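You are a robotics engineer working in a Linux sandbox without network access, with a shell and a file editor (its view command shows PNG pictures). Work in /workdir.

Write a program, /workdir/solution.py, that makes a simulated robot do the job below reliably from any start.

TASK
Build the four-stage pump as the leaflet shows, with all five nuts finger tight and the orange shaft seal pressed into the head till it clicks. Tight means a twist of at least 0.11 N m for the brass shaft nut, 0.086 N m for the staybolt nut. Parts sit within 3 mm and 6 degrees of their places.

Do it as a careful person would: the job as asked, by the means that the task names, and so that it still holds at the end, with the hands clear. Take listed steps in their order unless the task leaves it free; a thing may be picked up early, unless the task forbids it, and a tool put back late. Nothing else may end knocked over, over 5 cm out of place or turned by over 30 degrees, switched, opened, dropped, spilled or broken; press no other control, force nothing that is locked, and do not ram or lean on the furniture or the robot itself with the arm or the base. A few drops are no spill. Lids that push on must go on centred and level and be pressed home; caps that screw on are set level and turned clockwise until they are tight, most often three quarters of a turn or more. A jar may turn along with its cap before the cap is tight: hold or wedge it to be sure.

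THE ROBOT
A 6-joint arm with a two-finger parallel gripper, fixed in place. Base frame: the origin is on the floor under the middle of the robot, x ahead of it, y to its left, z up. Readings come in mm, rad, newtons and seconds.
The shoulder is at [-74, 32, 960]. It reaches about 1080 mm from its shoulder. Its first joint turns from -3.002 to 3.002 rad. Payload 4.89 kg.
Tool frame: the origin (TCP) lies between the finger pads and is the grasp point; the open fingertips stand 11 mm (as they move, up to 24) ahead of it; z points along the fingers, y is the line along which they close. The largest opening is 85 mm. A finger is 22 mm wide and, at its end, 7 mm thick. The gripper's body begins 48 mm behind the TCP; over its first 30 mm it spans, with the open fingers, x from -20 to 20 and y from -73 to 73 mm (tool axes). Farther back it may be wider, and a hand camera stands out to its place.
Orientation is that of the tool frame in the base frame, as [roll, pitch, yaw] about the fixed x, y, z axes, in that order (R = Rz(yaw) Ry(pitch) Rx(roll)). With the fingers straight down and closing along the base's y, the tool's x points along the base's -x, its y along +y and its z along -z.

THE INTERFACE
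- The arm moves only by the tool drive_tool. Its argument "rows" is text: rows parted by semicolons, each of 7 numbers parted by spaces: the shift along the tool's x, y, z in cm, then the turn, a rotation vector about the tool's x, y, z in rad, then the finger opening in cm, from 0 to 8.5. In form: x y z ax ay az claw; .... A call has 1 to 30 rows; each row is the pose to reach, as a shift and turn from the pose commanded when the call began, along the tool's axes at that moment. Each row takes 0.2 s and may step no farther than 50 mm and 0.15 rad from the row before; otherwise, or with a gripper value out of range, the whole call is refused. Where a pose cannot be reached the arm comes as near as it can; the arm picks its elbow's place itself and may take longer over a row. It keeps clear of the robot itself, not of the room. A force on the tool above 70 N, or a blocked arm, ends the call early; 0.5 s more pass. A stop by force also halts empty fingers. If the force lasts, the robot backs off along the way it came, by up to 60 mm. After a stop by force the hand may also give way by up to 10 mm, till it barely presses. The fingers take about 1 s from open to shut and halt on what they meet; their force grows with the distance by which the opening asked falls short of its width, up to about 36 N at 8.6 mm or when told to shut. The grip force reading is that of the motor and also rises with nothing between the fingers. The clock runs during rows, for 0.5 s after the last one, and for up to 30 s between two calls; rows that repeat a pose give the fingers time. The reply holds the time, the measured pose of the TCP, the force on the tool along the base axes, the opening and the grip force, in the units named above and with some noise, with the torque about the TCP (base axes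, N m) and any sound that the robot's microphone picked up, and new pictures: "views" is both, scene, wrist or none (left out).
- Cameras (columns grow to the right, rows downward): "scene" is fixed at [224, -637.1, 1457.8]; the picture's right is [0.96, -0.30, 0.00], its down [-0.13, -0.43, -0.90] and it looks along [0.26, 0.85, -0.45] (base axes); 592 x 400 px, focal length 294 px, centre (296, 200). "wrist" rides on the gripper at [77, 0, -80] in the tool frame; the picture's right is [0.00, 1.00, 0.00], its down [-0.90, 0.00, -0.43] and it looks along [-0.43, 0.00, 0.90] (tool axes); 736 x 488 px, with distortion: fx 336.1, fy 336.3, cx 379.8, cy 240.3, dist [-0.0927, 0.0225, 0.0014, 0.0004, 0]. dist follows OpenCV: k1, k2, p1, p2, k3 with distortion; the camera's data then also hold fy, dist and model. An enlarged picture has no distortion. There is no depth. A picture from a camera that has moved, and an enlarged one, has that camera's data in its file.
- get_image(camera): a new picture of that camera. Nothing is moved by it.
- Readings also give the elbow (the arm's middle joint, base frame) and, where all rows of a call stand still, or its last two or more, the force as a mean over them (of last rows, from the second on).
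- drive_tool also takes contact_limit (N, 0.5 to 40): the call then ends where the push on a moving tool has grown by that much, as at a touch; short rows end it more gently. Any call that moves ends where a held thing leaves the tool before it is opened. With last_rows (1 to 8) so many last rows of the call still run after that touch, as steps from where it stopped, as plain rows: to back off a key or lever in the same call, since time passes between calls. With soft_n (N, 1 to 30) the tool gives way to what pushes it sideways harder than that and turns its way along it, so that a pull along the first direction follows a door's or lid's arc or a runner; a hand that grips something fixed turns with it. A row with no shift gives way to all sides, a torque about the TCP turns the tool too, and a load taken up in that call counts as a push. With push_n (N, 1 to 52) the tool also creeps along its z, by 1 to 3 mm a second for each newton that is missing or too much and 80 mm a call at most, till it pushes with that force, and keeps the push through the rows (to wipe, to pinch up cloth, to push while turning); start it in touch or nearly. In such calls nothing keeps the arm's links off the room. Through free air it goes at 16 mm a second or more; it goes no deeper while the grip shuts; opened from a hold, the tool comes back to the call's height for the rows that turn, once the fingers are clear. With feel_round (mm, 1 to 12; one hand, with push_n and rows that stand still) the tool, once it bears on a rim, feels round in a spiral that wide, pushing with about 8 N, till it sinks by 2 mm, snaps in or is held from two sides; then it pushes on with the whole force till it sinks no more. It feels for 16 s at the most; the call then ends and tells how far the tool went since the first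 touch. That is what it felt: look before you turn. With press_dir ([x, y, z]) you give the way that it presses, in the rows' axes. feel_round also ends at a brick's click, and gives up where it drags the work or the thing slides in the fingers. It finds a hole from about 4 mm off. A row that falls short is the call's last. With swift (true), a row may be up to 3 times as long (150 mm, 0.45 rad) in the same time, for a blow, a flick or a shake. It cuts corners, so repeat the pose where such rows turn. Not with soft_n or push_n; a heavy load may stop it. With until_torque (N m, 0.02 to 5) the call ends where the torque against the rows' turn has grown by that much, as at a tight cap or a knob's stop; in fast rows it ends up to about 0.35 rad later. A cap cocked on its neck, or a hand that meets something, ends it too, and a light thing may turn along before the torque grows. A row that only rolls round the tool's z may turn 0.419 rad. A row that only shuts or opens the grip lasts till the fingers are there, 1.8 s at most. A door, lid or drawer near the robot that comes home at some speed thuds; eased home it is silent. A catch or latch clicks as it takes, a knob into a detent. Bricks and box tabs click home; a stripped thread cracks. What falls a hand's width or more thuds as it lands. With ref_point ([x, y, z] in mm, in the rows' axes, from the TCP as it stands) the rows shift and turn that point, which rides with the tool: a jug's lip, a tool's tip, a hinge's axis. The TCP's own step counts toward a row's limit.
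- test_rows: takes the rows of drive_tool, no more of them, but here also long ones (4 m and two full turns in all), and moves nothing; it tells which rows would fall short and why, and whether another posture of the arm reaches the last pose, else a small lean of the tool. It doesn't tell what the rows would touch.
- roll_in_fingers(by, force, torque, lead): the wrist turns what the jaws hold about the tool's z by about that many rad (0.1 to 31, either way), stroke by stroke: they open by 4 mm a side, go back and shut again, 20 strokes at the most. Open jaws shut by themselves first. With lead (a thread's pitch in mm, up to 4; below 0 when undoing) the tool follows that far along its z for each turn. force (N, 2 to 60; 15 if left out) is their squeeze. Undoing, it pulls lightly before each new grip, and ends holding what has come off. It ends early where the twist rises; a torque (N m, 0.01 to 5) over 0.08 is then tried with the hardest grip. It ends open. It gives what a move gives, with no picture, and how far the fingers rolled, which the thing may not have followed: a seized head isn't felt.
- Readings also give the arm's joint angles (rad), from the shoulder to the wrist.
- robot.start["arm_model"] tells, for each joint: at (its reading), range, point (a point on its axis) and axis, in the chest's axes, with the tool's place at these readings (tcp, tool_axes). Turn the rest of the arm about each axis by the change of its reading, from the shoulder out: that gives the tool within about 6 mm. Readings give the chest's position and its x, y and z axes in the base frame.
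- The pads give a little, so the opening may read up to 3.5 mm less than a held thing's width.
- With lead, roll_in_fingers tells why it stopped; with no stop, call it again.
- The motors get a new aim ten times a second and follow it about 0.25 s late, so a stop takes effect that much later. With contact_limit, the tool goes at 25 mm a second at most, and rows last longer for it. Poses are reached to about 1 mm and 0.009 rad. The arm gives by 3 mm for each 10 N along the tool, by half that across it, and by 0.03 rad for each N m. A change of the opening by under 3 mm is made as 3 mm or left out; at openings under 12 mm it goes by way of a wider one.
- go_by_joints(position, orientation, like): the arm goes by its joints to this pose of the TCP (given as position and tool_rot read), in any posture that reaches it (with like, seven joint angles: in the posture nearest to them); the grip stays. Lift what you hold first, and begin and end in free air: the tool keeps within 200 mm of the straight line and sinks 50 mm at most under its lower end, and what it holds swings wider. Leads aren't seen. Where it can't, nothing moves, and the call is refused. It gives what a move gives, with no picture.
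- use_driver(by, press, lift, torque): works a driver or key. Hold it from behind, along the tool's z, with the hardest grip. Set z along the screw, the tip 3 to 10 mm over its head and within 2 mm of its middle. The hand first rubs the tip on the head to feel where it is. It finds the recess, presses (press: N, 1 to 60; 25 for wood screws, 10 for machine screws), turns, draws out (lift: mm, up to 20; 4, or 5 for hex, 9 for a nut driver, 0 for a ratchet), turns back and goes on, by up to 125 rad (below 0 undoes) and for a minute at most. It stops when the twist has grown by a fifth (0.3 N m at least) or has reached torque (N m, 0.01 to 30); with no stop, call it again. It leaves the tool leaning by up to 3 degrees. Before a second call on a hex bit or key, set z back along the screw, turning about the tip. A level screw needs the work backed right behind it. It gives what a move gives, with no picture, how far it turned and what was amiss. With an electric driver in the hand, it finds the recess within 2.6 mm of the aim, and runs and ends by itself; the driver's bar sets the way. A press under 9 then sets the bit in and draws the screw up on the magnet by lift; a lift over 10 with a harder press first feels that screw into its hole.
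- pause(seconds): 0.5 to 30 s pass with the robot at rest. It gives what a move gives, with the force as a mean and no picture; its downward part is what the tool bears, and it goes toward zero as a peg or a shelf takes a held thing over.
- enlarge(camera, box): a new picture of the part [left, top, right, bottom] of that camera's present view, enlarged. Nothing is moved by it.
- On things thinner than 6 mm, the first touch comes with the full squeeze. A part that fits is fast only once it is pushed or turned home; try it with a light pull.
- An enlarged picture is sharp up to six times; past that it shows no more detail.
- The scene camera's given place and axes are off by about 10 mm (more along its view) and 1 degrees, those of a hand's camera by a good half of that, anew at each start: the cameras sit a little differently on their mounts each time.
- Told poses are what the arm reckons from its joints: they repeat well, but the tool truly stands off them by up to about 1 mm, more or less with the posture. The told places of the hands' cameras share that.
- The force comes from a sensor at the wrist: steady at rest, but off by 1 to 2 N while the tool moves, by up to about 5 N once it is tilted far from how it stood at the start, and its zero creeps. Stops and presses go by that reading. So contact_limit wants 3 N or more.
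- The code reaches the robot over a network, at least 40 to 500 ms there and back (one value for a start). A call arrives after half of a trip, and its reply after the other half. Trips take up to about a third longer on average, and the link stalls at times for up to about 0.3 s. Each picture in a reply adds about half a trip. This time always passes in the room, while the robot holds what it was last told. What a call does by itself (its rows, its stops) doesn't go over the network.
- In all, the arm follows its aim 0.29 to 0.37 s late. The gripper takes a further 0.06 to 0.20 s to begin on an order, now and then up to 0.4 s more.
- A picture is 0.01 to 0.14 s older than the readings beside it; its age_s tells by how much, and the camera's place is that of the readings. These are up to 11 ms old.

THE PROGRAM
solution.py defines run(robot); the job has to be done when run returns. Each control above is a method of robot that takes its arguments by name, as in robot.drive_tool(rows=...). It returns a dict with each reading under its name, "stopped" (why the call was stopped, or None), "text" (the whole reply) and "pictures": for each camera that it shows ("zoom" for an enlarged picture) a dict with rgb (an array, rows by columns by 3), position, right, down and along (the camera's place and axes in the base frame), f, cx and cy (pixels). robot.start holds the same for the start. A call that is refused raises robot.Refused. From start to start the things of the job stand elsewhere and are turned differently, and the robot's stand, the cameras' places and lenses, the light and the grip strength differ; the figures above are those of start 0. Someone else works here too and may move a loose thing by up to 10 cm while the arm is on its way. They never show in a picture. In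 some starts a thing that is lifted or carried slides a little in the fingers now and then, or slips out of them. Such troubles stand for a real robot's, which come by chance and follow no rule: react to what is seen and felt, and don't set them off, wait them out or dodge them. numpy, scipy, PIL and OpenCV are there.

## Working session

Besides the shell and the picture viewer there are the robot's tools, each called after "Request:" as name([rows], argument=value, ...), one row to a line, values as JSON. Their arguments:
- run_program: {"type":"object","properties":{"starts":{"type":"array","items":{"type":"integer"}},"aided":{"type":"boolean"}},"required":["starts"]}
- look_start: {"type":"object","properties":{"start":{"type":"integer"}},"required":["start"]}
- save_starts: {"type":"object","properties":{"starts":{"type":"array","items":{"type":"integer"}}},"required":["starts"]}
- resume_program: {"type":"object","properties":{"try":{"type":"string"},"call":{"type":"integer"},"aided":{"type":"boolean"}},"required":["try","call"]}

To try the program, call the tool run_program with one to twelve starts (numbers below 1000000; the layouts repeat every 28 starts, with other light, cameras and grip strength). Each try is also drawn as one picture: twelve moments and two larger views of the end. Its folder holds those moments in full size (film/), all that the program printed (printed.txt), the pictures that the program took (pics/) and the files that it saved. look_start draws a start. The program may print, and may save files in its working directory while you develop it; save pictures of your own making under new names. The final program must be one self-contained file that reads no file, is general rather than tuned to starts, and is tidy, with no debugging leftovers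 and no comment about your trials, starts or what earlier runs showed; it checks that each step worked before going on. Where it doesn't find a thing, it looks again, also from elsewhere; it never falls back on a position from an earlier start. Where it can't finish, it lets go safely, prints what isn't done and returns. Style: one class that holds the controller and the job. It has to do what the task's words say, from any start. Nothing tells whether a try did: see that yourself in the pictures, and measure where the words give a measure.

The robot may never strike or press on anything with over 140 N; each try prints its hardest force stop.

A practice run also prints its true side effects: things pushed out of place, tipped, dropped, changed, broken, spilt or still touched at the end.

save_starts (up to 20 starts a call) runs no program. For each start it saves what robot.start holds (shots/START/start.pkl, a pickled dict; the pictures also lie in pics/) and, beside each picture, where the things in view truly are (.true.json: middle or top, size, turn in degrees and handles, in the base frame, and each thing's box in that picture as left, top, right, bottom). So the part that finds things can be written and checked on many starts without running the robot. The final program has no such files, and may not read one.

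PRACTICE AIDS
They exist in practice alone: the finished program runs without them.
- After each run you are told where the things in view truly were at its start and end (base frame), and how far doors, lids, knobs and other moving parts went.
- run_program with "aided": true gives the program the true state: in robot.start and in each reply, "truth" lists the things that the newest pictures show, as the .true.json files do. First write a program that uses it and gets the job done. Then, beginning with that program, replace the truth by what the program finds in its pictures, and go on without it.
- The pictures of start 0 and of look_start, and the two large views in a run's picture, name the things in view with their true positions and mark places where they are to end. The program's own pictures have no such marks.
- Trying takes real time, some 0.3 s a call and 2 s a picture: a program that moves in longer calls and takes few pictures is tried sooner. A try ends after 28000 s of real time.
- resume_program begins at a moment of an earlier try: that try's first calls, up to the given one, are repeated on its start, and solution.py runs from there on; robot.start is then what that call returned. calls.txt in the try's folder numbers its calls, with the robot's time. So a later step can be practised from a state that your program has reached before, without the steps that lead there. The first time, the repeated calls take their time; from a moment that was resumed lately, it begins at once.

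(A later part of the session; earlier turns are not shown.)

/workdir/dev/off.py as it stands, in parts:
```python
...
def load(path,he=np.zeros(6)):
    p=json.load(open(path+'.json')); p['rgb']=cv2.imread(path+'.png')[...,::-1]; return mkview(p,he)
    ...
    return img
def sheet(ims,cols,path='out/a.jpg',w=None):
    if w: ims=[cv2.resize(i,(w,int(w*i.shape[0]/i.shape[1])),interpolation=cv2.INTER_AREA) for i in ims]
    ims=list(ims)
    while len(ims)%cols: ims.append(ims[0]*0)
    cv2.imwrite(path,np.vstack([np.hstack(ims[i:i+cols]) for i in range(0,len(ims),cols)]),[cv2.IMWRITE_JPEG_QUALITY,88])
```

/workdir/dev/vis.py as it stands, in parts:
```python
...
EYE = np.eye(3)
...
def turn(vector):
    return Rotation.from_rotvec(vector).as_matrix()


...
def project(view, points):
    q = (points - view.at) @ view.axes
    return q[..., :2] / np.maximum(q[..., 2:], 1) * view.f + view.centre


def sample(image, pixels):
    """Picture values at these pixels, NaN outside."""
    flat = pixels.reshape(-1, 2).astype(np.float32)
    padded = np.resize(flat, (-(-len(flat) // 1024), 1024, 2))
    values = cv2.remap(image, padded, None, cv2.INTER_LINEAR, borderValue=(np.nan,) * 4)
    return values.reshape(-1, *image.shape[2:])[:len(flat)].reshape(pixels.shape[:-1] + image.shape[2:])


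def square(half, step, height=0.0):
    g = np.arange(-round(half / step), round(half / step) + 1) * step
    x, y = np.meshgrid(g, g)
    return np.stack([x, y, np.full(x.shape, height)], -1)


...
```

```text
truly, at the end (base frame, mm): stage chamber middle [618.0, -370.0, 753.0], turned 173.0 degrees; stage impeller middle [279.0, -326.0, 746.0], turned 159.0 degrees; spacer sleeve middle [303.0, -494.0, 745.0], turned 157.0 degrees; stage chamber middle [548.0, -112.0, 753.0], turned -109.0 degrees; stage impeller middle [387.0, -551.0, 746.0], turned -43.0 degrees; stage chamber middle [502.0, -241.0, 753.0], turned 13.0 degrees; spacer sleeve middle [533.0, -328.0, 745.0], turned -99.0 degrees; stage chamber middle [370.0, -118.0, 753.0], turned -72.0 degrees; stage impeller middle [487.0, -696.0, 746.0], turned -16.0 degrees; outer jacket middle [475.0, 10.0, 786.0], turned 173.0 degrees; pump head middle [553.0, -543.0, 752.0], turned 52.0 degrees; brass shaft nut middle [610.0, 54.0, 745.0], turned -88.0 degrees; orange shaft seal middle [256.0, -486.0, 745.0], turned -177.0 degrees; staybolt nut middle [524.0, -796.0, 745.0], turned 35.0 degrees; staybolt nut middle [338.0, -794.0, 745.0], turned 16.0 degrees; staybolt nut middle [246.0, -614.0, 745.0], turned -82.0 degrees
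spot 0 0.5868841 [ 420.2 -402.6  740. ]
measure 0.8445146831399118 [ 417.13290573 -402.28623957  739.56221342] 0.8461566657673316
cal 0.85 [ 417.4 -400.2  739.2] [ 414.57 -398.83  738.47] 0.0057 [-0.    0.    0.    8.03  4.75  2.27]
cal 0.84 [ 413.5 -400.6  738.3] [ 415.54 -400.83  738.33] 0.0051 [-2.3   0.59  0.29  8.15  5.23  3.27]
cal 0.66 [ 415.9 -400.7  738.3] [ 415.56 -400.82  739.53] 0.0057 [-2.48  1.15 -0.81  8.23  5.88  2.69]
cal 0.86 [ 415.4 -399.4  740.1] [ 415.69 -400.5   740.78] -0.0013 [-1.55  1.95 -1.79  7.94  1.92  8.44]
cal 0.52 [ 415.9 -400.7  741. ] [ 415.7  -400.62  741.06] -0.0004 [-1.63  1.97 -2.08  7.7   2.02  7.62]
cal 0.69 [ 415.7 -400.6  740.8] [ 415.67 -400.59  740.99] -0.0005 [-1.53  1.81 -2.1   7.29  1.72  7.58]
cal 0.79 [ 415.8 -400.7  741. ] [ 415.66 -400.6   741.01] -0.0006 [-1.38  1.82 -2.12  7.32  1.19  7.32]
cal 0.84 [ 415.9 -400.9  741.4] [ 415.69 -400.62  741.09] -0.0007 [-1.43  1.9  -2.16  7.58  1.46  7.52]
16 [{'name': 'stage chamber', 'centre': [618.0, -370.0, 753.0], 'size': [76.0, 76.0, 25.0], 'yaw': 173.0, 'tilt': 0, 'foot_top_z': [740.0, 765.0]}, {'name': 'stage impeller', 'centre': [279.0, -326.0, 74

start 9: the program ran to its end; ended at 109 s after 75 calls; force stops 0; side effects: none; picture: runs/017_start9/film.png
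truly, at the start (base frame, mm): stage chamber middle [415.0, 789.0, 753.0], turned -169.0 degrees; stage impeller middle [536.0, 426.0, 746.0], turned 46.0 degrees; spacer sleeve middle [547.0, 760.0, 745.0], turned -87.0 degrees; stage chamber middle [290.0, 866.0, 753.0], turned 100.0 degrees; stage impeller middle [357.0, 336.0, 746.0], turned 62.0 degrees; spacer sleeve middle [525.0, 575.0, 745.0], turned -51.0 degrees; stage chamber middle [220.0, 546.0, 753.0], turned -134.0 degrees; stage impeller middle [736.0, 229.0, 746.0], turned -168.0 degrees; spacer sleeve middle [238.0, 668.0, 745.0], turned 135.0 degrees; stage chamber middle [187.0, 764.0, 753.0], turned -106.0 degrees; stage impeller middle [510.0, 252.0, 746.0], turned 42.0 degrees; outer jacket middle [181.0, 937.0, 786.0], turned 45.0 degrees; pump head middle [603.0, 526.0, 752.0], turned -55.0 degrees; brass shaft nut middle [296.0, 426.0, 745.0], turned -89.0 degrees; orange shaft seal middle [532.0, 668.0, 745.0], turned 29.0 degrees; staybolt nut middle [345.0, 412.0, 745.0], turned -55.0 degrees
truly, at the end (base frame, mm): stage chamber middle [415.0, 789.0, 753.0], turned -169.0 degrees; stage impeller middle [536.0, 426.0, 746.0], turned 46.0 degrees; spacer sleeve middle [547.0, 760.0, 745.0], turned -87.0 degrees; stage chamber middle [290.0, 866.0, 753.0], turned 100.0 degrees; stage impeller middle [357.0, 336.0, 746.0], turned 62.0 degrees; spacer sleeve middle [525.0, 575.0, 745.0], turned -51.0 degrees; stage chamber middle [220.0, 546.0, 753.0], turned -134.0 degrees; stage impeller middle [736.0, 229.0, 746.0], turned -168.0 degrees; spacer sleeve middle [238.0, 668.0, 745.0], turned 135.0 degrees; stage chamber middle [187.0, 764.0, 753.0], turned -106.0 degrees; stage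 impeller middle [510.0, 252.0, 746.0], turned 42.0 degrees; outer jacket middle [181.0, 937.0, 786.0], turned 45.0 degrees; pump head middle [603.0, 526.0, 752.0], turned -55.0 degrees; brass shaft nut middle [296.0, 426.0, 745.0], turned -89.0 degrees; orange shaft seal middle [532.0, 668.0, 745.0], turned 29.0 degrees; staybolt nut middle [345.0, 412.0, 745.0], turned -55.0 degrees
spot 0 0.48862827 [398.1 534.2 740. ]
measure 0.8118673527014666 [400.27910561 531.97230139 745.18216605] -0.2180631900253971
cal 0.81 [408.4 537.2 744.6] [407.45 535.79 744.25] 0.7887 [-0.    0.   -0.    2.82  3.94  1.88]
cal 0.77 [408.7 545.1 744.6] [399.57 541.31 744.48] 0.7914 [4.42 6.96 3.27 0.64 5.78 0.96]
cal 0.76 [400.4 540.6 744.5] [399.59 541.31 740.96] 0.7879 [4.72 5.64 6.53 1.25 4.19 4.25]
cal 0.77 [399.1 541.6 741.2] [399.52 541.47 741.03] 0.7842 [4.99 5.86 6.59 1.39 2.38 6.91]
cal 0.72 [399.6 542.  740.9] [399.51 541.57 741.02] 0.7863 [5.02 5.99 6.59 1.65 2.48 4.63]
cal 0.78 [399.8 542.  741. ] [399.52 541.63 741.05] 0.7862 [5.24 5.93 6.55 1.22 1.61 4.29]
cal 0.84 [399.4 542.1 741. ] [399.51 541.69 741.07] 0.7863 [5.37 6.04 6.52 1.41 1.13 3.77]
cal 0.82 [399.7 541.9 741. ] [399.52 541.69 741.09] 0.7861 [5.39 6.09 6.51 1.61 1.06 3.8 ]
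16 [{'name': 'stage chamber', 'centre': [415.0, 789.0, 753.0], 'size': [76.0, 76.0, 25.0], 'yaw': -169.0, 'tilt': 0, 'foot_top_z': [740.0, 765.0]}, {'name': 'stage impeller', 'centre': [536.0, 426.0, 746

start 12: the program ran to its end; ended at 91 s after 67 calls; force stops 0; side effects: none; picture: runs/017_start12/film.png
truly, at the start (base frame, mm): stage chamber middle [938.0, 66.0, 753.0], turned -71.0 degrees; stage impeller middle [965.0, -96.0, 746.0], turned -116.0 degrees; spacer sleeve middle [780.0, -164.0, 745.0], turned -176.0 degrees; stage chamber middle [795.0, 157.0, 753.0], turned 40.0 degrees; stage impeller middle [783.0, -412.0, 746.0], turned -40.0 degrees; spacer sleeve middle [962.0, -21.0, 745.0], turned -20.0 degrees; stage chamber middle [646.0, 27.0, 753.0], turned -159.0 degrees; stage impeller middle [712.0, -248.0, 746.0], turned 131.0 degrees; spacer sleeve middle [677.0, 213.0, 745.0], turned 110.0 degrees; stage chamber middle [710.0, 391.0, 753.0], turned -56.0 degrees; stage impeller middle [575.0, -132.0, 746.0], turned -83.0 degrees; outer jacket middle [848.0, 438.0, 786.0], turned -74.0 degrees; pump head middle [925.0, -315.0, 752.0], turned -173.0 degrees; brass shaft nut middle [612.0, 141.0, 745.0], turned 123.0 degrees; orange shaft seal middle [967.0, -415.0, 745.0], turned 114.0 degrees; staybolt nut middle [851.0, -176.0, 745.0], turned -27.0 degrees
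truly, at the end (base frame, mm): stage chamber middle [938.0, 66.0, 753.0], turned -71.0 degrees; stage impeller middle [965.0, -96.0, 746.0], turned -116.0 degrees; spacer sleeve middle [780.0, -164.0, 745.0], turned -176.0 degrees; stage chamber middle [795.0, 157.0, 753.0], turned 40.0 degrees; stage impeller middle [783.0, -412.0, 746.0], turned -40.0 degrees; spacer sleeve middle [962.0, -21.0, 745.0], turned -20.0 degrees; stage chamber middle [646.0, 27.0, 753.0], turned -159.0 degrees; stage impeller middle [712.0, -248.0, 746.0], turned 131.0 degrees; spacer sleeve middle [677.0, 213.0, 745.0], turned 110.0 degrees; stage chamber middle [710.0, 391.0, 753.0], turned -56.0 degrees; stage impeller middle [575.0, -132.0, 746.0], turned -83.0 degrees; outer jacket middle [848.0, 438.0, 786.0], turned -74.0 degrees; pump head middle [925.0, -315.0, 752.0], turned -173.0 degrees; brass shaft nut middle [612.0, 141.0, 745.0], turned 123.0 degrees; orange shaft seal middle [967.0, -415.0, 745.0], turned 114.0 degrees; staybolt nut middle [851.0, -176.0, 745.0], turned -27.0 degrees
spot 0 0.40868357 [760.5 -41.1 740. ]
measure 0.7523140119670022 [763.9963837  -42.25606047 734.71176776] 0.06849733085024212
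cal 0.78 [761.1 -45.6 734.5] [764.62 -44.93 735.13] 0.0092 [-0.    0.    0.   -7.9  -6.73 -3.18]
cal 0.75 [762.3 -47.5 735. ] [765.72 -48.42 735.11] 0.0086 [-2.93 -1.99 -0.96 -8.03 -6.94 -2.26]
cal 0.63 [766.7 -47.1 735. ] [765.74 -48.48 740.31] 0.0063 [-2.65  0.03 -5.83 -8.65 -8.27 -0.18]
cal 0.82 [764.8 -47.7 740.3] [765.67 -48.27 740.85] -0.0002 [ -1.86   0.03  -6.5  -10.45 -11.85   5.01]
cal 0.62 [765.6 -48.3 740.6] [765.67 -48.28 740.84] -0.0007 [ -1.93  -0.03  -6.55 -10.7  -11.7    5.52]
cal 0.67 [765.6 -48.3 741. ] [765.65 -48.34 740.81] -0.0012 [ -1.96  -0.17  -6.56 -10.98 -11.73   5.96]
cal 0.74 [765.7 -48.4 741.3] [765.65 -48.39 740.83] -0.0015 [ -1.97  -0.25  -6.54 -11.11 -11.78   6.32]
cal 0.78 [765.5 -48.3 740.8] [765.66 -48.4  740.82] -0.0015 [ -1.89  -0.37  -6.55 -11.51 -12.05   6.24]
16 [{'name': 'stage chamber', 'centre': [938.0, 66.0, 753.0], 'size': [76.0, 76.0, 25.0], 'yaw': -71.0, 'tilt': 0, 'foot_top_z': [740.0, 765.0]}, {'name': 'stage impeller', 'centre': [965.0, -96.0, 746.0

start 16: the program ran to its end; ended at 144 s after 87 calls; force stops 0; side effects: none; picture: runs/017_start16/film.png
truly, at the start (base frame, mm): stage chamber middle [641.0, 640.0, 753.0], turned 146.0 degrees; stage impeller middle [523.0, 750.0, 746.0], turned 106.0 degrees; spacer sleeve middle [561.0, 664.0, 745.0], turned -22.0 degrees; stage chamber middle [323.0, 942.0, 753.0], turned -138.0 degrees; stage impeller middle [824.0, 389.0, 746.0], turned -72.0 degrees; stage chamber middle [429.0, 675.0, 753.0], turned 148.0 degrees; stage impeller middle [678.0, 291.0, 746.0], turned -66.0 degrees; stage chamber middle [101.0, 731.0, 753.0], turned 171.0 degrees; stage impeller middle [341.0, 382.0, 746.0], turned 96.0 degrees; outer jacket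 middle [249.0, 804.0, 786.0], turned 28.0 degrees; pump head middle [731.0, 540.0, 752.0], turned -143.0 degrees; orange shaft seal middle [475.0, 340.0, 745.0], turned 46.0 degrees; staybolt nut middle [521.0, 413.0, 745.0], turned 156.0 degrees; staybolt nut middle [574.0, 593.0, 745.0], turned -177.0 degrees; staybolt nut middle [650.0, 483.0, 745.0], turned 108.0 degrees; staybolt nut middle [783.0, 292.0, 745.0], turned -138.0 degrees
truly, at the end (base frame, mm): stage chamber middle [641.0, 640.0, 753.0], turned 146.0 degrees; stage impeller middle [523.0, 750.0, 746.0], turned 106.0 degrees; stage chamber middle [323.0, 942.0, 753.0], turned -138.0 degrees; stage impeller middle [824.0, 389.0, 746.0], turned -72.0 degrees; spacer sleeve middle [253.0, 581.0, 745.0], turned -159.0 degrees; stage chamber middle [429.0, 675.0, 753.0], turned 148.0 degrees; stage impeller middle [678.0, 291.0, 746.0], turned -66.0 degrees; spacer sleeve middle [285.0, 650.0, 745.0], turned 108.0 degrees; stage chamber middle [101.0, 731.0, 753.0], turned 171.0 degrees; outer jacket middle [249.0, 804.0, 786.0], turned 28.0 degrees; pump head middle [731.0, 540.0, 752.0], turned -143.0 degrees; brass shaft nut middle [165.0, 646.0, 745.0], turned -164.0 degrees
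spot 0 0.18698415 [467.95 560.7  720.  ]
measure 0.841434698633143 [468.23150053 540.68281126 738.43338695] -0.14946332789953143
cal 0.81 [469.3 539.9 738.3] [469.22 541.   738.56] 0.7934 [-0.    0.   -0.   -3.25 -1.   -0.48]
cal 0.77 [469.4 540.5 738.5] [469.79 540.87 738.55] 0.7926 [-0.59 -0.46 -0.22 -3.94 -0.71 -0.14]
cal 0.73 [469.6 541.9 738.4] [469.86 540.86 741.16] 0.7874 [-0.06  0.65 -2.71 -3.84 -3.37  4.76]
cal 0.84 [469.5 541.6 741.3] [469.96 541.21 740.33] 0.7837 [-0.13  0.01 -2.   -5.13 -4.91  7.94]
cal 0.69 [470.4 541.  740.2] [470.06 541.17 740.57] 0.7829 [-0.14  0.1  -2.3  -4.93 -5.13  8.43]
cal 0.76 [470.2 541.3 740.6] [470.11 541.19 740.58] 0.7828 [-0.11  0.08 -2.34 -5.12 -5.41  8.48]
cal 0.81 [470.  541.3 740.9] [470.1  541.21 740.61] 0.783 [-0.13  0.12 -2.3  -5.06 -5.35  8.34]
cal 0.8 [470.2 541.  741. ] [470.12 541.19 740.62] 0.7827 [-0.09  0.09 -2.29 -5.12 -5.46  8.52]
19 [{'name': 'stage chamber', 'centre': [641.0, 640.0, 753.0], 'size': [76.0, 76.0, 25.0], 'yaw': 146.0, 'tilt': 0, 'foot_top_z': [740.0, 765.0]}, {'name': 'stage impeller', 'centre': [523.0, 750.0, 746.

start 19: the program ran to its end; ended at 113 s after 79 calls; force stops 0; side effects: none; picture: runs/017_start19/film.png
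truly, at the start (base frame, mm): stage chamber middle [794.0, -545.0, 753.0], turned -102.0 degrees; stage impeller middle [387.0, -483.0, 746.0], turned -146.0 degrees; spacer sleeve middle [670.0, -309.0, 745.0], turned -138.0 degrees; stage chamber middle [930.0, -423.0, 753.0], turned 112.0 degrees; stage impeller middle [465.0, -419.0, 746.0], turned 4.0 degrees; spacer sleeve middle [650.0, -218.0, 745.0], turned -16.0 degrees; stage chamber middle [689.0, -453.0, 753.0], turned 114.0 degrees; stage impeller middle [309.0, -848.0, 746.0], turned 116.0 degrees; spacer sleeve middle [709.0, -184.0, 745.0], turned -116.0 degrees; stage chamber middle [570.0, -367.0, 753.0], turned -35.0 degrees; stage impeller middle [298.0, -616.0, 746.0], turned -51.0 degrees; outer jacket middle [975.0, -223.0, 786.0], turned -144.0 degrees; pump head middle [649.0, -668.0, 752.0], turned 64.0 degrees; brass shaft nut middle [791.0, -215.0, 745.0], turned -59.0 degrees; orange shaft seal middle [482.0, -759.0, 745.0], turned -106.0 degrees; staybolt nut middle [448.0, -603.0, 745.0], turned -83.0 degrees
truly, at the end (base frame, mm): stage chamber middle [794.0, -545.0, 753.0], turned -102.0 degrees; stage impeller middle [387.0, -483.0, 746.0], turned -146.0 degrees; stage chamber middle [930.0, -423.0, 753.0], turned 112.0 degrees; stage impeller middle [465.0, -419.0, 746.0], turned 4.0 degrees; stage chamber middle [689.0, -453.0, 753.0], turned 114.0 degrees; stage impeller middle [309.0, -848.0, 746.0], turned 116.0 degrees; stage chamber middle [570.0, -367.0, 753.0], turned -35.0 degrees; stage impeller middle [298.0, -616.0, 746.0], turned -51.0 degrees; outer jacket middle [975.0, -223.0, 786.0], turned -144.0 degrees; pump head middle [649.0, -668.0, 752.0], turned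 64.0 degrees; orange shaft seal middle [482.0, -759.0, 745.0], turned -106.0 degrees; staybolt nut middle [448.0, -603.0, 745.0], turned -83.0 degrees; staybolt nut middle [407.0, -739.0, 745.0], turned -146.0 degrees; staybolt nut middle [148.0, -743.0, 745.0], turned -150.0 degrees; staybolt nut middle [317.0, -696.0, 745.0], turned -125.0 degrees
spot 0 0.48021895 [ 529.55 -537.7   740.  ]
measure 0.7735631427319143 [ 536.31864454 -530.44727319  743.8087242 ] 0.06671501891086962
cal 0.8 [ 529.6 -538.7  744.3] [ 532.4  -536.91  745.  ] -0.7875 [-0.    0.    0.   -8.92  3.65  1.7 ]
cal 0.8 [ 532.4 -545.6  744.6] [ 540.29 -541.27  744.79] -0.789 [ -5.36   6.02   2.85 -10.42   2.85   3.03]
cal 0.67 [ 539.4 -541.4  743.9] [ 540.31 -541.22  741.14] -0.7882 [ -5.39   4.41   5.88 -10.99   3.16   2.16]
cal 0.8 [ 540.7 -541.4  741.9] [ 540.48 -541.32  740.75] -0.7882 [ -5.66   4.32   6.47 -10.62   3.44   2.22]
cal 0.67 [ 540.7 -541.4  740.3] [ 540.59 -541.3   740.64] -0.7868 [ -5.78   4.44   6.53 -10.42   4.07   0.57]
cal 0.75 [ 540.5 -541.5  740.8] [ 540.56 -541.33  740.65] -0.7868 [ -5.71   4.44   6.51 -10.32   3.7    0.72]
cal 0.77 [ 540.7 -541.5  741.2] [ 540.58 -541.36  740.73] -0.787 [ -5.74   4.53   6.5  -10.     3.68   0.76]
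cal 0.81 [ 540.5 -541.5  740.7] [ 540.59 -541.37  740.74] -0.7867 [ -5.8    4.51   6.47 -10.09   3.89   0.83]
19 [{'name': 'stage chamber', 'centre': [794.0, -545.0, 753.0], 'size': [76.0, 76.0, 25.0], 'yaw': -102.0, 'tilt': 0, 'foot_top_z': [740.0, 765.0]}, {'name': 'stage impeller', 'centre': [387.0, -483.0, 7

start 20: the program ran to its end; ended at 99 s after 69 calls; force stops 0; side effects: none; picture: runs/017_start20/film.png
truly, at the start (base frame, mm): stage chamber middle [708.0, 562.0, 753.0], turned 27.0 degrees; stage impeller middle [653.0, 235.0, 746.0], turned -174.0 degrees; spacer sleeve middle [466.0, 457.0, 745.0], turned -153.0 degrees; stage chamber middle [537.0, 778.0, 753.0], turned -71.0 degrees; stage impeller middle [773.0, 281.0, 746.0], turned 127.0 degrees; spacer sleeve middle [414.0, 506.0, 745.0], turned -54.0 degrees; stage chamber middle [462.0, 609.0, 753.0], turned -61.0 degrees; stage impeller middle [554.0, 332.0, 746.0], turned -14.0 degrees; stage chamber middle [328.0, 738.0, 753.0], turned -6.0 degrees; stage impeller middle [728.0, 164.0, 746.0], turned -47.0 degrees; outer jacket middle [290.0, 889.0, 786.0], turned -13.0 degrees; pump head middle [796.0, 446.0, 752.0], turned 112.0 degrees; orange shaft seal middle [910.0, 420.0, 745.0], turned -16.0 degrees; staybolt nut middle [916.0, 344.0, 745.0], turned 6.0 degrees; staybolt nut middle [920.0, 295.0, 745.0], turned -146.0 degrees
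truly, at the end (base frame, mm): stage chamber middle [708.0, 562.0, 753.0], turned 27.0 degrees; stage impeller middle [653.0, 235.0, 746.0], turned -174.0 degrees; spacer sleeve middle [466.0, 457.0, 745.0], turned -153.0 degrees; stage chamber middle [537.0, 778.0, 753.0], turned -71.0 degrees; stage impeller middle [773.0, 281.0, 746.0], turned 127.0 degrees; spacer sleeve middle [414.0, 506.0, 745.0], turned -54.0 degrees; stage chamber middle [462.0, 609.0, 753.0], turned -61.0 degrees; stage impeller middle [554.0, 332.0, 746.0], turned -14.0 degrees; spacer sleeve middle [492.0, 689.0, 745.0], turned -47.0 degrees; stage chamber middle [328.0, 738.0, 753.0], turned -6.0 degrees; stage impeller middle [728.0, 164.0, 746.0], turned -47.0 degrees; outer jacket middle [290.0, 889.0, 786.0], turned -13.0 degrees; pump head middle [796.0, 446.0, 752.0], turned 112.0 degrees; brass shaft nut middle [386.0, 798.0, 745.0], turned -159.0 degrees
spot 0 0.029766185 [810.9 416.5 700. ]
spot 0.6 0.47397357 [579.1 505.6 740. ]
measure 0.81696935157799 [578.00374639 508.79004523 738.58174869] 0.011212710810158732
cal 0.81 [575.4 509.6 737.8] [576.52 506.64 736.96] 0.7837 [-0.    0.    0.    9.41 -1.27 -0.63]
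cal 0.79 [575.6 507.2 737. ] [575.59 506.05 736.94] 0.7838 [ 0.85 -0.18 -0.09 10.08 -0.63 -0.59]
cal 0.67 [574.9 507.1 736.9] [575.57 506.08 739.89] 0.7859 [ 0.66  1.23 -2.78 10.44  0.23 -2.3 ]
cal 0.86 [574.6 506.4 740.2] [575.46 506.38 740.19] 0.7802 [ 0.99  1.36 -3.01  9.44 -2.32  2.55]
cal 0.65 [575.7 506.2 740.3] [575.51 506.33 740.33] 0.7795 [ 1.05  1.42 -3.16  9.66 -2.66  2.97]
cal 0.73 [575.7 506.4 740.4] [575.56 506.32 740.36] 0.7792 [ 1.04  1.39 -3.2   9.49 -2.85  3.17]
cal 0.82 [575.5 506.2 740.8] [575.55 506.3  740.35] 0.7791 [ 1.07  1.38 -3.13  9.54 -2.87  3.21]
cal 0.78 [575.5 506.3 740.7] [575.56 506.3  740.37] 0.7791 [ 1.1   1.4  -3.1   9.63 -2.95  3.22]
17 [{'name': 'stage chamber', 'centre': [708.0, 562.0, 753.0], 'size': [76.0, 76.0, 25.0], 'yaw': 27.0, 'tilt': 0, 'foot_top_z': [740.0, 765.0]}, {'name': 'stage impeller', 'centre': [653.0, 235.0, 746.0

start 21: the program ran to its end; ended at 122 s after 83 calls; force stops 0; side effects: none; picture: runs/017_start21/film.png
truly, at the start (base frame, mm): stage chamber middle [592.0, 58.0, 753.0], turned 129.0 degrees; stage impeller middle [548.0, -262.0, 746.0], turned 47.0 degrees; spacer sleeve middle [755.0, 21.0, 745.0], turned 25.0 degrees; stage chamber middle [626.0, 171.0, 753.0], turned -85.0 degrees; stage impeller middle [678.0, -577.0, 746.0], turned -170.0 degrees; spacer sleeve middle [338.0, -90.0, 745.0], turned -3.0 degrees; stage chamber middle [469.0, 103.0, 753.0], turned 87.0 degrees; stage impeller middle [647.0, -97.0, 746.0], turned 143.0 degrees; spacer sleeve middle [815.0, 194.0, 745.0], turned 162.0 degrees; stage chamber middle [359.0, 114.0, 753.0], turned 137.0 degrees; stage impeller middle [406.0, -561.0, 746.0], turned -25.0 degrees; outer jacket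 middle [539.0, 402.0, 786.0], turned 101.0 degrees; pump head middle [678.0, -271.0, 752.0], turned 140.0 degrees; orange shaft seal middle [346.0, -139.0, 745.0], turned -125.0 degrees; staybolt nut middle [423.0, -426.0, 745.0], turned 147.0 degrees; staybolt nut middle [443.0, -336.0, 745.0], turned -65.0 degrees
truly, at the end (base frame, mm): stage impeller middle [548.0, -262.0, 746.0], turned 47.0 degrees; stage impeller middle [678.0, -577.0, 746.0], turned -170.0 degrees; stage chamber middle [469.0, 103.0, 753.0], turned 87.0 degrees; stage chamber middle [359.0, 114.0, 753.0], turned 137.0 degrees; stage impeller middle [406.0, -561.0, 746.0], turned -25.0 degrees; pump head middle [678.0, -271.0, 752.0], turned 140.0 degrees; orange shaft seal middle [346.0, -139.0, 745.0], turned -125.0 degrees; staybolt nut middle [671.0, -380.0, 745.0], turned 105.0 degrees; staybolt nut middle [624.0, -380.0, 745.0], turned -55.0 degrees; leaflet middle [914.0, -52.0, 873.0], turned -88.0 degrees; jacket seals carton middle [980.0, -640.0, 765.0], turned -96.0 degrees
spot 0 0.444828 [514.15 -92.45 740.  ]
measure 0.8255744623115872 [510.09832116 -93.98390038 743.99028613] 0.20080228845516324
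cal 0.84 [ 506.4 -100.9  743.7] [ 505.   -103.09  742.98] 0.001 [-0.    0.    0.    7.78 -1.26 -0.58]
cal 0.8 [ 511.8 -110.2  743.2] [ 514.95 -100.44  742.96] -0.0 [-5.06  8.09  3.85  8.14 -2.07  0.3 ]
cal 0.72 [ 514.4 -101.1  742.9] [ 514.92 -100.43  740.25] 0.0005 [-5.1   6.99  6.3   8.31 -1.78 -0.27]
cal 0.83 [ 514.4 -100.7  740.5] [ 514.7  -100.43  740.74] 0.0019 [-4.97  7.16  5.84  8.23 -1.21 -1.59]
cal 0.7 [ 515.  -100.5  740.9] [ 514.8  -100.51  740.99] 0.0023 [-5.19  7.25  5.64  8.27 -0.69 -2.2 ]
cal 0.75 [ 514.7 -100.5  741.3] [ 514.77 -100.48  740.98] 0.0028 [-5.15  7.3   5.7   8.54 -0.66 -2.53]
cal 0.79 [ 514.5 -100.4  741.1] [ 514.74 -100.45  740.94] 0.0031 [-5.16  7.38  5.75  8.8  -0.46 -2.71]
cal 0.83 [ 514.7 -100.4  741.4] [ 514.74 -100.44  740.95] 0.0032 [-5.2   7.42  5.8   8.96 -0.32 -2.7 ]
19 [{'name': 'stage chamber', 'centre': [592.0, 58.0, 753.0], 'size': [76.0, 76.0, 25.0], 'yaw': 129.0, 'tilt': 0, 'foot_top_z': [740.0, 765.0]}, {'name': 'stage impeller', 'centre': [548.0, -262.0, 746.

start 22: the program ran to its end; ended at 103 s after 71 calls; force stops 0; side effects: none; picture: runs/017_start22/film.png
truly, at the start (base frame, mm): stage chamber middle [255.0, 583.0, 753.0], turned -40.0 degrees; stage impeller middle [546.0, 392.0, 746.0], turned -112.0 degrees; spacer sleeve middle [207.0, 656.0, 745.0], turned 56.0 degrees; stage chamber middle [319.0, 776.0, 753.0], turned -124.0 degrees; stage impeller middle [774.0, 176.0, 746.0], turned 166.0 degrees; spacer sleeve middle [299.0, 656.0, 745.0], turned -52.0 degrees; stage chamber middle [506.0, 682.0, 753.0], turned 101.0 degrees; stage impeller middle [459.0, 317.0, 746.0], turned -39.0 degrees; spacer sleeve middle [38.0, 816.0, 745.0], turned 47.0 degrees; stage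 chamber middle [79.0, 706.0, 753.0], turned 98.0 degrees; stage impeller middle [567.0, 259.0, 746.0], turned 63.0 degrees; outer jacket middle [214.0, 938.0, 786.0], turned -16.0 degrees; pump head middle [679.0, 436.0, 752.0], turned -51.0 degrees; brass shaft nut middle [462.0, 762.0, 745.0], turned -167.0 degrees; orange shaft seal middle [745.0, 375.0, 745.0], turned -148.0 degrees; staybolt nut middle [730.0, 560.0, 745.0], turned 72.0 degrees
truly, at the end (base frame, mm): stage chamber middle [255.0, 583.0, 753.0], turned -40.0 degrees; stage impeller middle [546.0, 392.0, 746.0], turned -112.0 degrees; spacer sleeve middle [207.0, 656.0, 745.0], turned 56.0 degrees; stage chamber middle [319.0, 776.0, 753.0], turned -124.0 degrees; stage impeller middle [774.0, 176.0, 746.0], turned 166.0 degrees; spacer sleeve middle [299.0, 656.0, 745.0], turned -52.0 degrees; stage chamber middle [506.0, 682.0, 753.0], turned 101.0 degrees; stage impeller middle [459.0, 317.0, 746.0], turned -39.0 degrees; spacer sleeve middle [38.0, 816.0, 745.0], turned 47.0 degrees; stage chamber middle [79.0, 706.0, 753.0], turned 98.0 degrees; stage impeller middle [567.0, 259.0, 746.0], turned 63.0 degrees; outer jacket middle [214.0, 938.0, 786.0], turned -16.0 degrees; pump head middle [679.0, 436.0, 752.0], turned -51.0 degrees; brass shaft nut middle [462.0, 762.0, 745.0], turned -167.0 degrees; orange shaft seal middle [745.0, 375.0, 745.0], turned -148.0 degrees; staybolt nut middle [730.0, 560.0, 745.0], turned 72.0 degrees
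spot 0 0.5260352 [443.   516.35 740.  ]
measure 0.8333614548682395 [442.80138861 509.49396484 741.55582033] -0.13775000859892472
cal 0.81 [436.3 514.2 740.9] [434.59 511.73 740.42] 0.7943 [-0.    0.    0.    5.16  6.62  3.15]
cal 0.76 [430.2 508.9 740.2] [435.09 506.2  740.35] 0.7944 [ 1.02 -4.87 -2.31  5.08  8.15  3.34]
cal 0.76 [434.9 506.6 740.2] [435.06 506.22 741.25] 0.7942 [ 0.86 -4.4  -3.16  5.28  8.58  3.72]
cal 0.84 [434.8 506.6 741.5] [435.09 506.28 740.95] 0.7909 [ 1.21 -4.67 -2.88  4.82  6.7   6.17]
cal 0.66 [435.2 506.  741.1] [435.13 506.2  741.05] 0.7894 [ 1.28 -4.7  -2.99  4.84  6.29  7.38]
cal 0.74 [435.4 506.2 740.9] [435.19 506.2  741.07] 0.7893 [ 1.36 -4.75 -3.07  4.66  5.79  7.43]
cal 0.81 [435.1 506.2 741.5] [435.18 506.19 741.08] 0.7892 [ 1.41 -4.74 -3.01  4.71  5.66  7.38]
cal 0.81 [435.  506.  741.7] [435.17 506.19 741.08] 0.7892 [ 1.42 -4.72 -2.95  4.76  5.61  7.32]
16 [{'name': 'stage chamber', 'centre': [255.0, 583.0, 753.0], 'size': [76.0, 76.0, 25.0], 'yaw': -40.0, 'tilt': 0, 'foot_top_z': [740.0, 765.0]}, {'name': 'stage impeller', 'centre': [546.0, 392.0, 746.

start 24: the program ran to its end; ended at 136 s after 79 calls; force stops 0; side effects: none; picture: runs/017_start24/film.png
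truly, at the start (base frame, mm): stage chamber middle [449.0, -158.0, 753.0], turned 78.0 degrees; stage impeller middle [577.0, -537.0, 746.0], turned 11.0 degrees; spacer sleeve middle [666.0, -378.0, 745.0], turned -117.0 degrees; stage chamber middle [662.0, -100.0, 753.0], turned 42.0 degrees; stage impeller middle [260.0, -407.0, 746.0], turned -44.0 degrees; spacer sleeve middle [398.0, -225.0, 745.0], turned 85.0 degrees; stage chamber middle [626.0, -224.0, 753.0], turned -47.0 degrees; stage impeller middle [260.0, -637.0, 746.0], turned 146.0 degrees; stage chamber middle [578.0, -31.0, 753.0], turned -61.0 degrees; stage impeller middle [407.0, -561.0, 746.0], turned -5.0 degrees; outer jacket middle [786.0, -308.0, 786.0], turned 123.0 degrees; pump head middle [363.0, -770.0, 752.0], turned -76.0 degrees; brass shaft nut middle [293.0, -324.0, 745.0], turned 111.0 degrees; orange shaft seal middle [325.0, -272.0, 745.0], turned 139.0 degrees; staybolt nut middle [354.0, -479.0, 745.0], turned 112.0 degrees; staybolt nut middle [317.0, -440.0, 745.0], turned -12.0 degrees
truly, at the end (base frame, mm): stage chamber middle [449.0, -158.0, 753.0], turned 78.0 degrees; stage impeller middle [577.0, -537.0, 746.0], turned 11.0 degrees; spacer sleeve middle [666.0, -378.0, 745.0], turned -117.0 degrees; stage chamber middle [662.0, -100.0, 753.0], turned 42.0 degrees; stage impeller middle [260.0, -407.0, 746.0], turned -44.0 degrees; spacer sleeve middle [398.0, -225.0, 745.0], turned 85.0 degrees; stage chamber middle [626.0, -224.0, 753.0], turned -47.0 degrees; stage impeller middle [260.0, -637.0, 746.0], turned 146.0 degrees; stage chamber middle [578.0, -31.0, 753.0], turned -61.0 degrees; stage impeller middle [407.0, -561.0, 746.0], turned -5.0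 degrees; outer jacket middle [786.0, -308.0, 786.0], turned 123.0 degrees; pump head middle [363.0, -770.0, 752.0], turned -76.0 degrees; brass shaft nut middle [293.0, -324.0, 745.0], turned 111.0 degrees; orange shaft seal middle [325.0, -272.0, 745.0], turned 139.0 degrees; staybolt nut middle [354.0, -479.0, 745.0], turned 112.0 degrees; staybolt nut middle [317.0, -440.0, 745.0], turned -12.0 degrees
spot 0 0.470595 [ 435.  -363.1  740. ]
measure 0.8642242307600019 [ 434.99041092 -364.87469654  745.82545518] -0.010754039050631548
cal 0.85 [ 434.7 -364.   745.1] [ 432.07 -361.96  744.55] -0.779 [-0.    0.    0.    6.33  7.02  3.37]
cal 0.83 [ 431.1 -365.4  744.6] [ 434.72 -364.63  744.53] -0.7801 [-3.19  1.78  0.82  6.29  6.87  4.28]
cal 0.71 [ 434.2 -365.   744.4] [ 434.74 -364.62  741.85] -0.7809 [-3.25  0.86  3.25  6.99  6.8   5.5 ]
cal 0.85 [ 435.3 -364.4  741.9] [ 434.94 -364.69  741.41] -0.7846 [-3.2   0.55  3.65  6.37  5.4   8.21]
cal 0.64 [ 434.3 -364.3  741.9] [ 434.78 -364.52  741.11] -0.7878 [-2.78  0.44  4.    6.67  4.2  10.93]
cal 0.76 [ 434.5 -364.6  741.2] [ 434.71 -364.51  741.09] -0.7882 [-2.71  0.46  4.    6.96  3.96 11.15]
cal 0.83 [ 434.7 -364.4  741.6] [ 434.71 -364.49  741.12] -0.7881 [-2.67  0.54  4.09  7.27  3.89 11.03]
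cal 0.83 [ 434.7 -364.9  741.3] [ 434.7  -364.53  741.14] -0.7881 [-2.66  0.58  4.07  7.43  3.9  11.17]
16 [{'name': 'stage chamber', 'centre': [449.0, -158.0, 753.0], 'size': [76.0, 76.0, 25.0], 'yaw': 78.0, 'tilt': 0, 'foot_top_z': [740.0, 765.0]}, {'name': 'stage impeller', 'centre': [577.0, -537.0, 746
```

```bash
cd /workdir; for d in runs/017_*; do echo $d $(grep -c cal $d/printed.txt) $(grep measure $d/printed.txt) $(grep cal $d/printed.txt | tail -1); done
```

```text
runs/017_start12 8 measure 0.7523140119670022 [763.9963837 -42.25606047 734.71176776] 0.06849733085024212 cal 0.78 [765.5 -48.3 740.8] [765.66 -48.4 740.82] -0.0015 [ -1.89 -0.37 -6.55 -11.51 -12.05 6.24]
runs/017_start16 8 measure 0.841434698633143 [468.23150053 540.68281126 738.43338695] -0.14946332789953143 cal 0.8 [470.2 541. 741. ] [470.12 541.19 740.62] 0.7827 [-0.09 0.09 -2.29 -5.12 -5.46 8.52]
runs/017_start19 8 measure 0.7735631427319143 [ 536.31864454 -530.44727319 743.8087242 ] 0.06671501891086962 cal 0.81 [ 540.5 -541.5 740.7] [ 540.59 -541.37 740.74] -0.7867 [ -5.8 4.51 6.47 -10.09 3.89 0.83]
runs/017_start2 8 measure 0.8136121052625299 [472.44224026 544.7816969 744.59028718] -0.14136206723856226 cal 0.81 [470. 541.2 741.1] [470.23 541.06 741.04] 0.7799 [ 0.22 -5.92 0.39 -1.63 -0.84 -3.22]
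runs/017_start20 8 measure 0.81696935157799 [578.00374639 508.79004523 738.58174869] 0.011212710810158732 cal 0.78 [575.5 506.3 740.7] [575.56 506.3 740.37] 0.7791 [ 1.1 1.4 -3.1 9.63 -2.95 3.22]
runs/017_start21 8 measure 0.8255744623115872 [510.09832116 -93.98390038 743.99028613] 0.20080228845516324 cal 0.83 [ 514.7 -100.4 741.4] [ 514.74 -100.44 740.95] 0.0032 [-5.2 7.42 5.8 8.96 -0.32 -2.7 ]
runs/017_start22 8 measure 0.8333614548682395 [442.80138861 509.49396484 741.55582033] -0.13775000859892472 cal 0.81 [435. 506. 741.7] [435.17 506.19 741.08] 0.7892 [ 1.42 -4.72 -2.95 4.76 5.61 7.32]
runs/017_start24 8 measure 0.8642242307600019 [ 434.99041092 -364.87469654 745.82545518] -0.010754039050631548 cal 0.83 [ 434.7 -364.9 741.3] [ 434.7 -364.53 741.14] -0.7881 [-2.66 0.58 4.07 7.43 3.9 11.17]
runs/017_start4 8 measure 0.7918040650044729 [470.07132132 542.65561153 750.36625919] -0.1267040519293996 cal 0.78 [470.7 541.1 741.1] [470.73 541.18 740.7 ] 0.7821 [-0.79 -3.19 7.62 3.96 -3.42 8.74]
runs/017_start5 8 measure 0.8205392338515355 [576.51245209 510.00862087 736.29664927] -0.007200652613141401 cal 0.81 [575.6 506.1 741.1] [575.44 505.95 740.91] 0.7818 [-1.41 -2.24 -6.61 -1.63 -1.53 -0.23]
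runs/017_start7 8 measure 0.8445146831399118 [ 417.13290573 -402.28623957 739.56221342] 0.8461566657673316 cal 0.84 [ 415.9 -400.9 741.4] [ 415.69 -400.62 741.09] -0.0007 [-1.43 1.9 -2.16 7.58 1.46 7.52]
runs/017_start9 8 measure 0.8118673527014666 [400.27910561 531.97230139 745.18216605] -0.2180631900253971 cal 0.82 [399.7 541.9 741. ] [399.52 541.69 741.09] 0.7861 [5.39 6.09 6.51 1.61 1.06 3.8 ]
```

```bash
cd /workdir && cat >> dev/off.py <<'E'
def getview(e,he):
    at,A=e['told']; rgb=cv2.imdecode(e['png'],1).astype(np.float32)
    return Record(rgb=rgb,told=e['told'],at=at+A@he[:3],axes=A@turn(he[3:6]),f=e['f'],centre=e['centre'])
def logs(pat='runs/01[67]_*'):
    for d in sorted(glob.glob(pat)):
        try: L=pickle.load(open(d+'/log.pkl','rb'))
        except FileNotFoundError: continue
        L['name']=d.split('/')[-1]; yield L
def rect(v,c,half,n=200,rot=EYE):
    g=square(half,2*half/n)[::-1]@rot.T+c
    return np.nan_to_num(sample(v.rgb,project(v,g)))[...,::-1].astype(np.uint8).copy()
E
cat > dev/t2.py <<'E'
from off import *
ims=[];hx=[]
for L in logs():
    for e in L['log']:
        if e['tag']=='hex':
            i=getview(e,L['he']).rgb[...,::-1].astype(np.uint8)[:, 218:518].copy(); cv2.putText(i,L['name'],(4,16),0,0.5,(0,255,255),1); hx.append(i)
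        if e['tag'].startswith('close'):
            x=e['thing']; v=getview(e,L['he']); c=np.array([*x['centre'][:2],x['foot_top_z'][1]])
            i=rect(v,c,max(x['size'][:2])*0.5*1.35,150); cv2.putText(i,L['name'][9:],(2,12),0,0.4,(0,255,255),1); ims.append((x['name'],i))
sheet(hx,7,'out/a.jpg',270)
ims.sort(key=lambda x:x[0]); sheet([i for _,i in ims],13,'out/b.jpg')
E
python3 dev/t2.py
```

```text
(no output)
```

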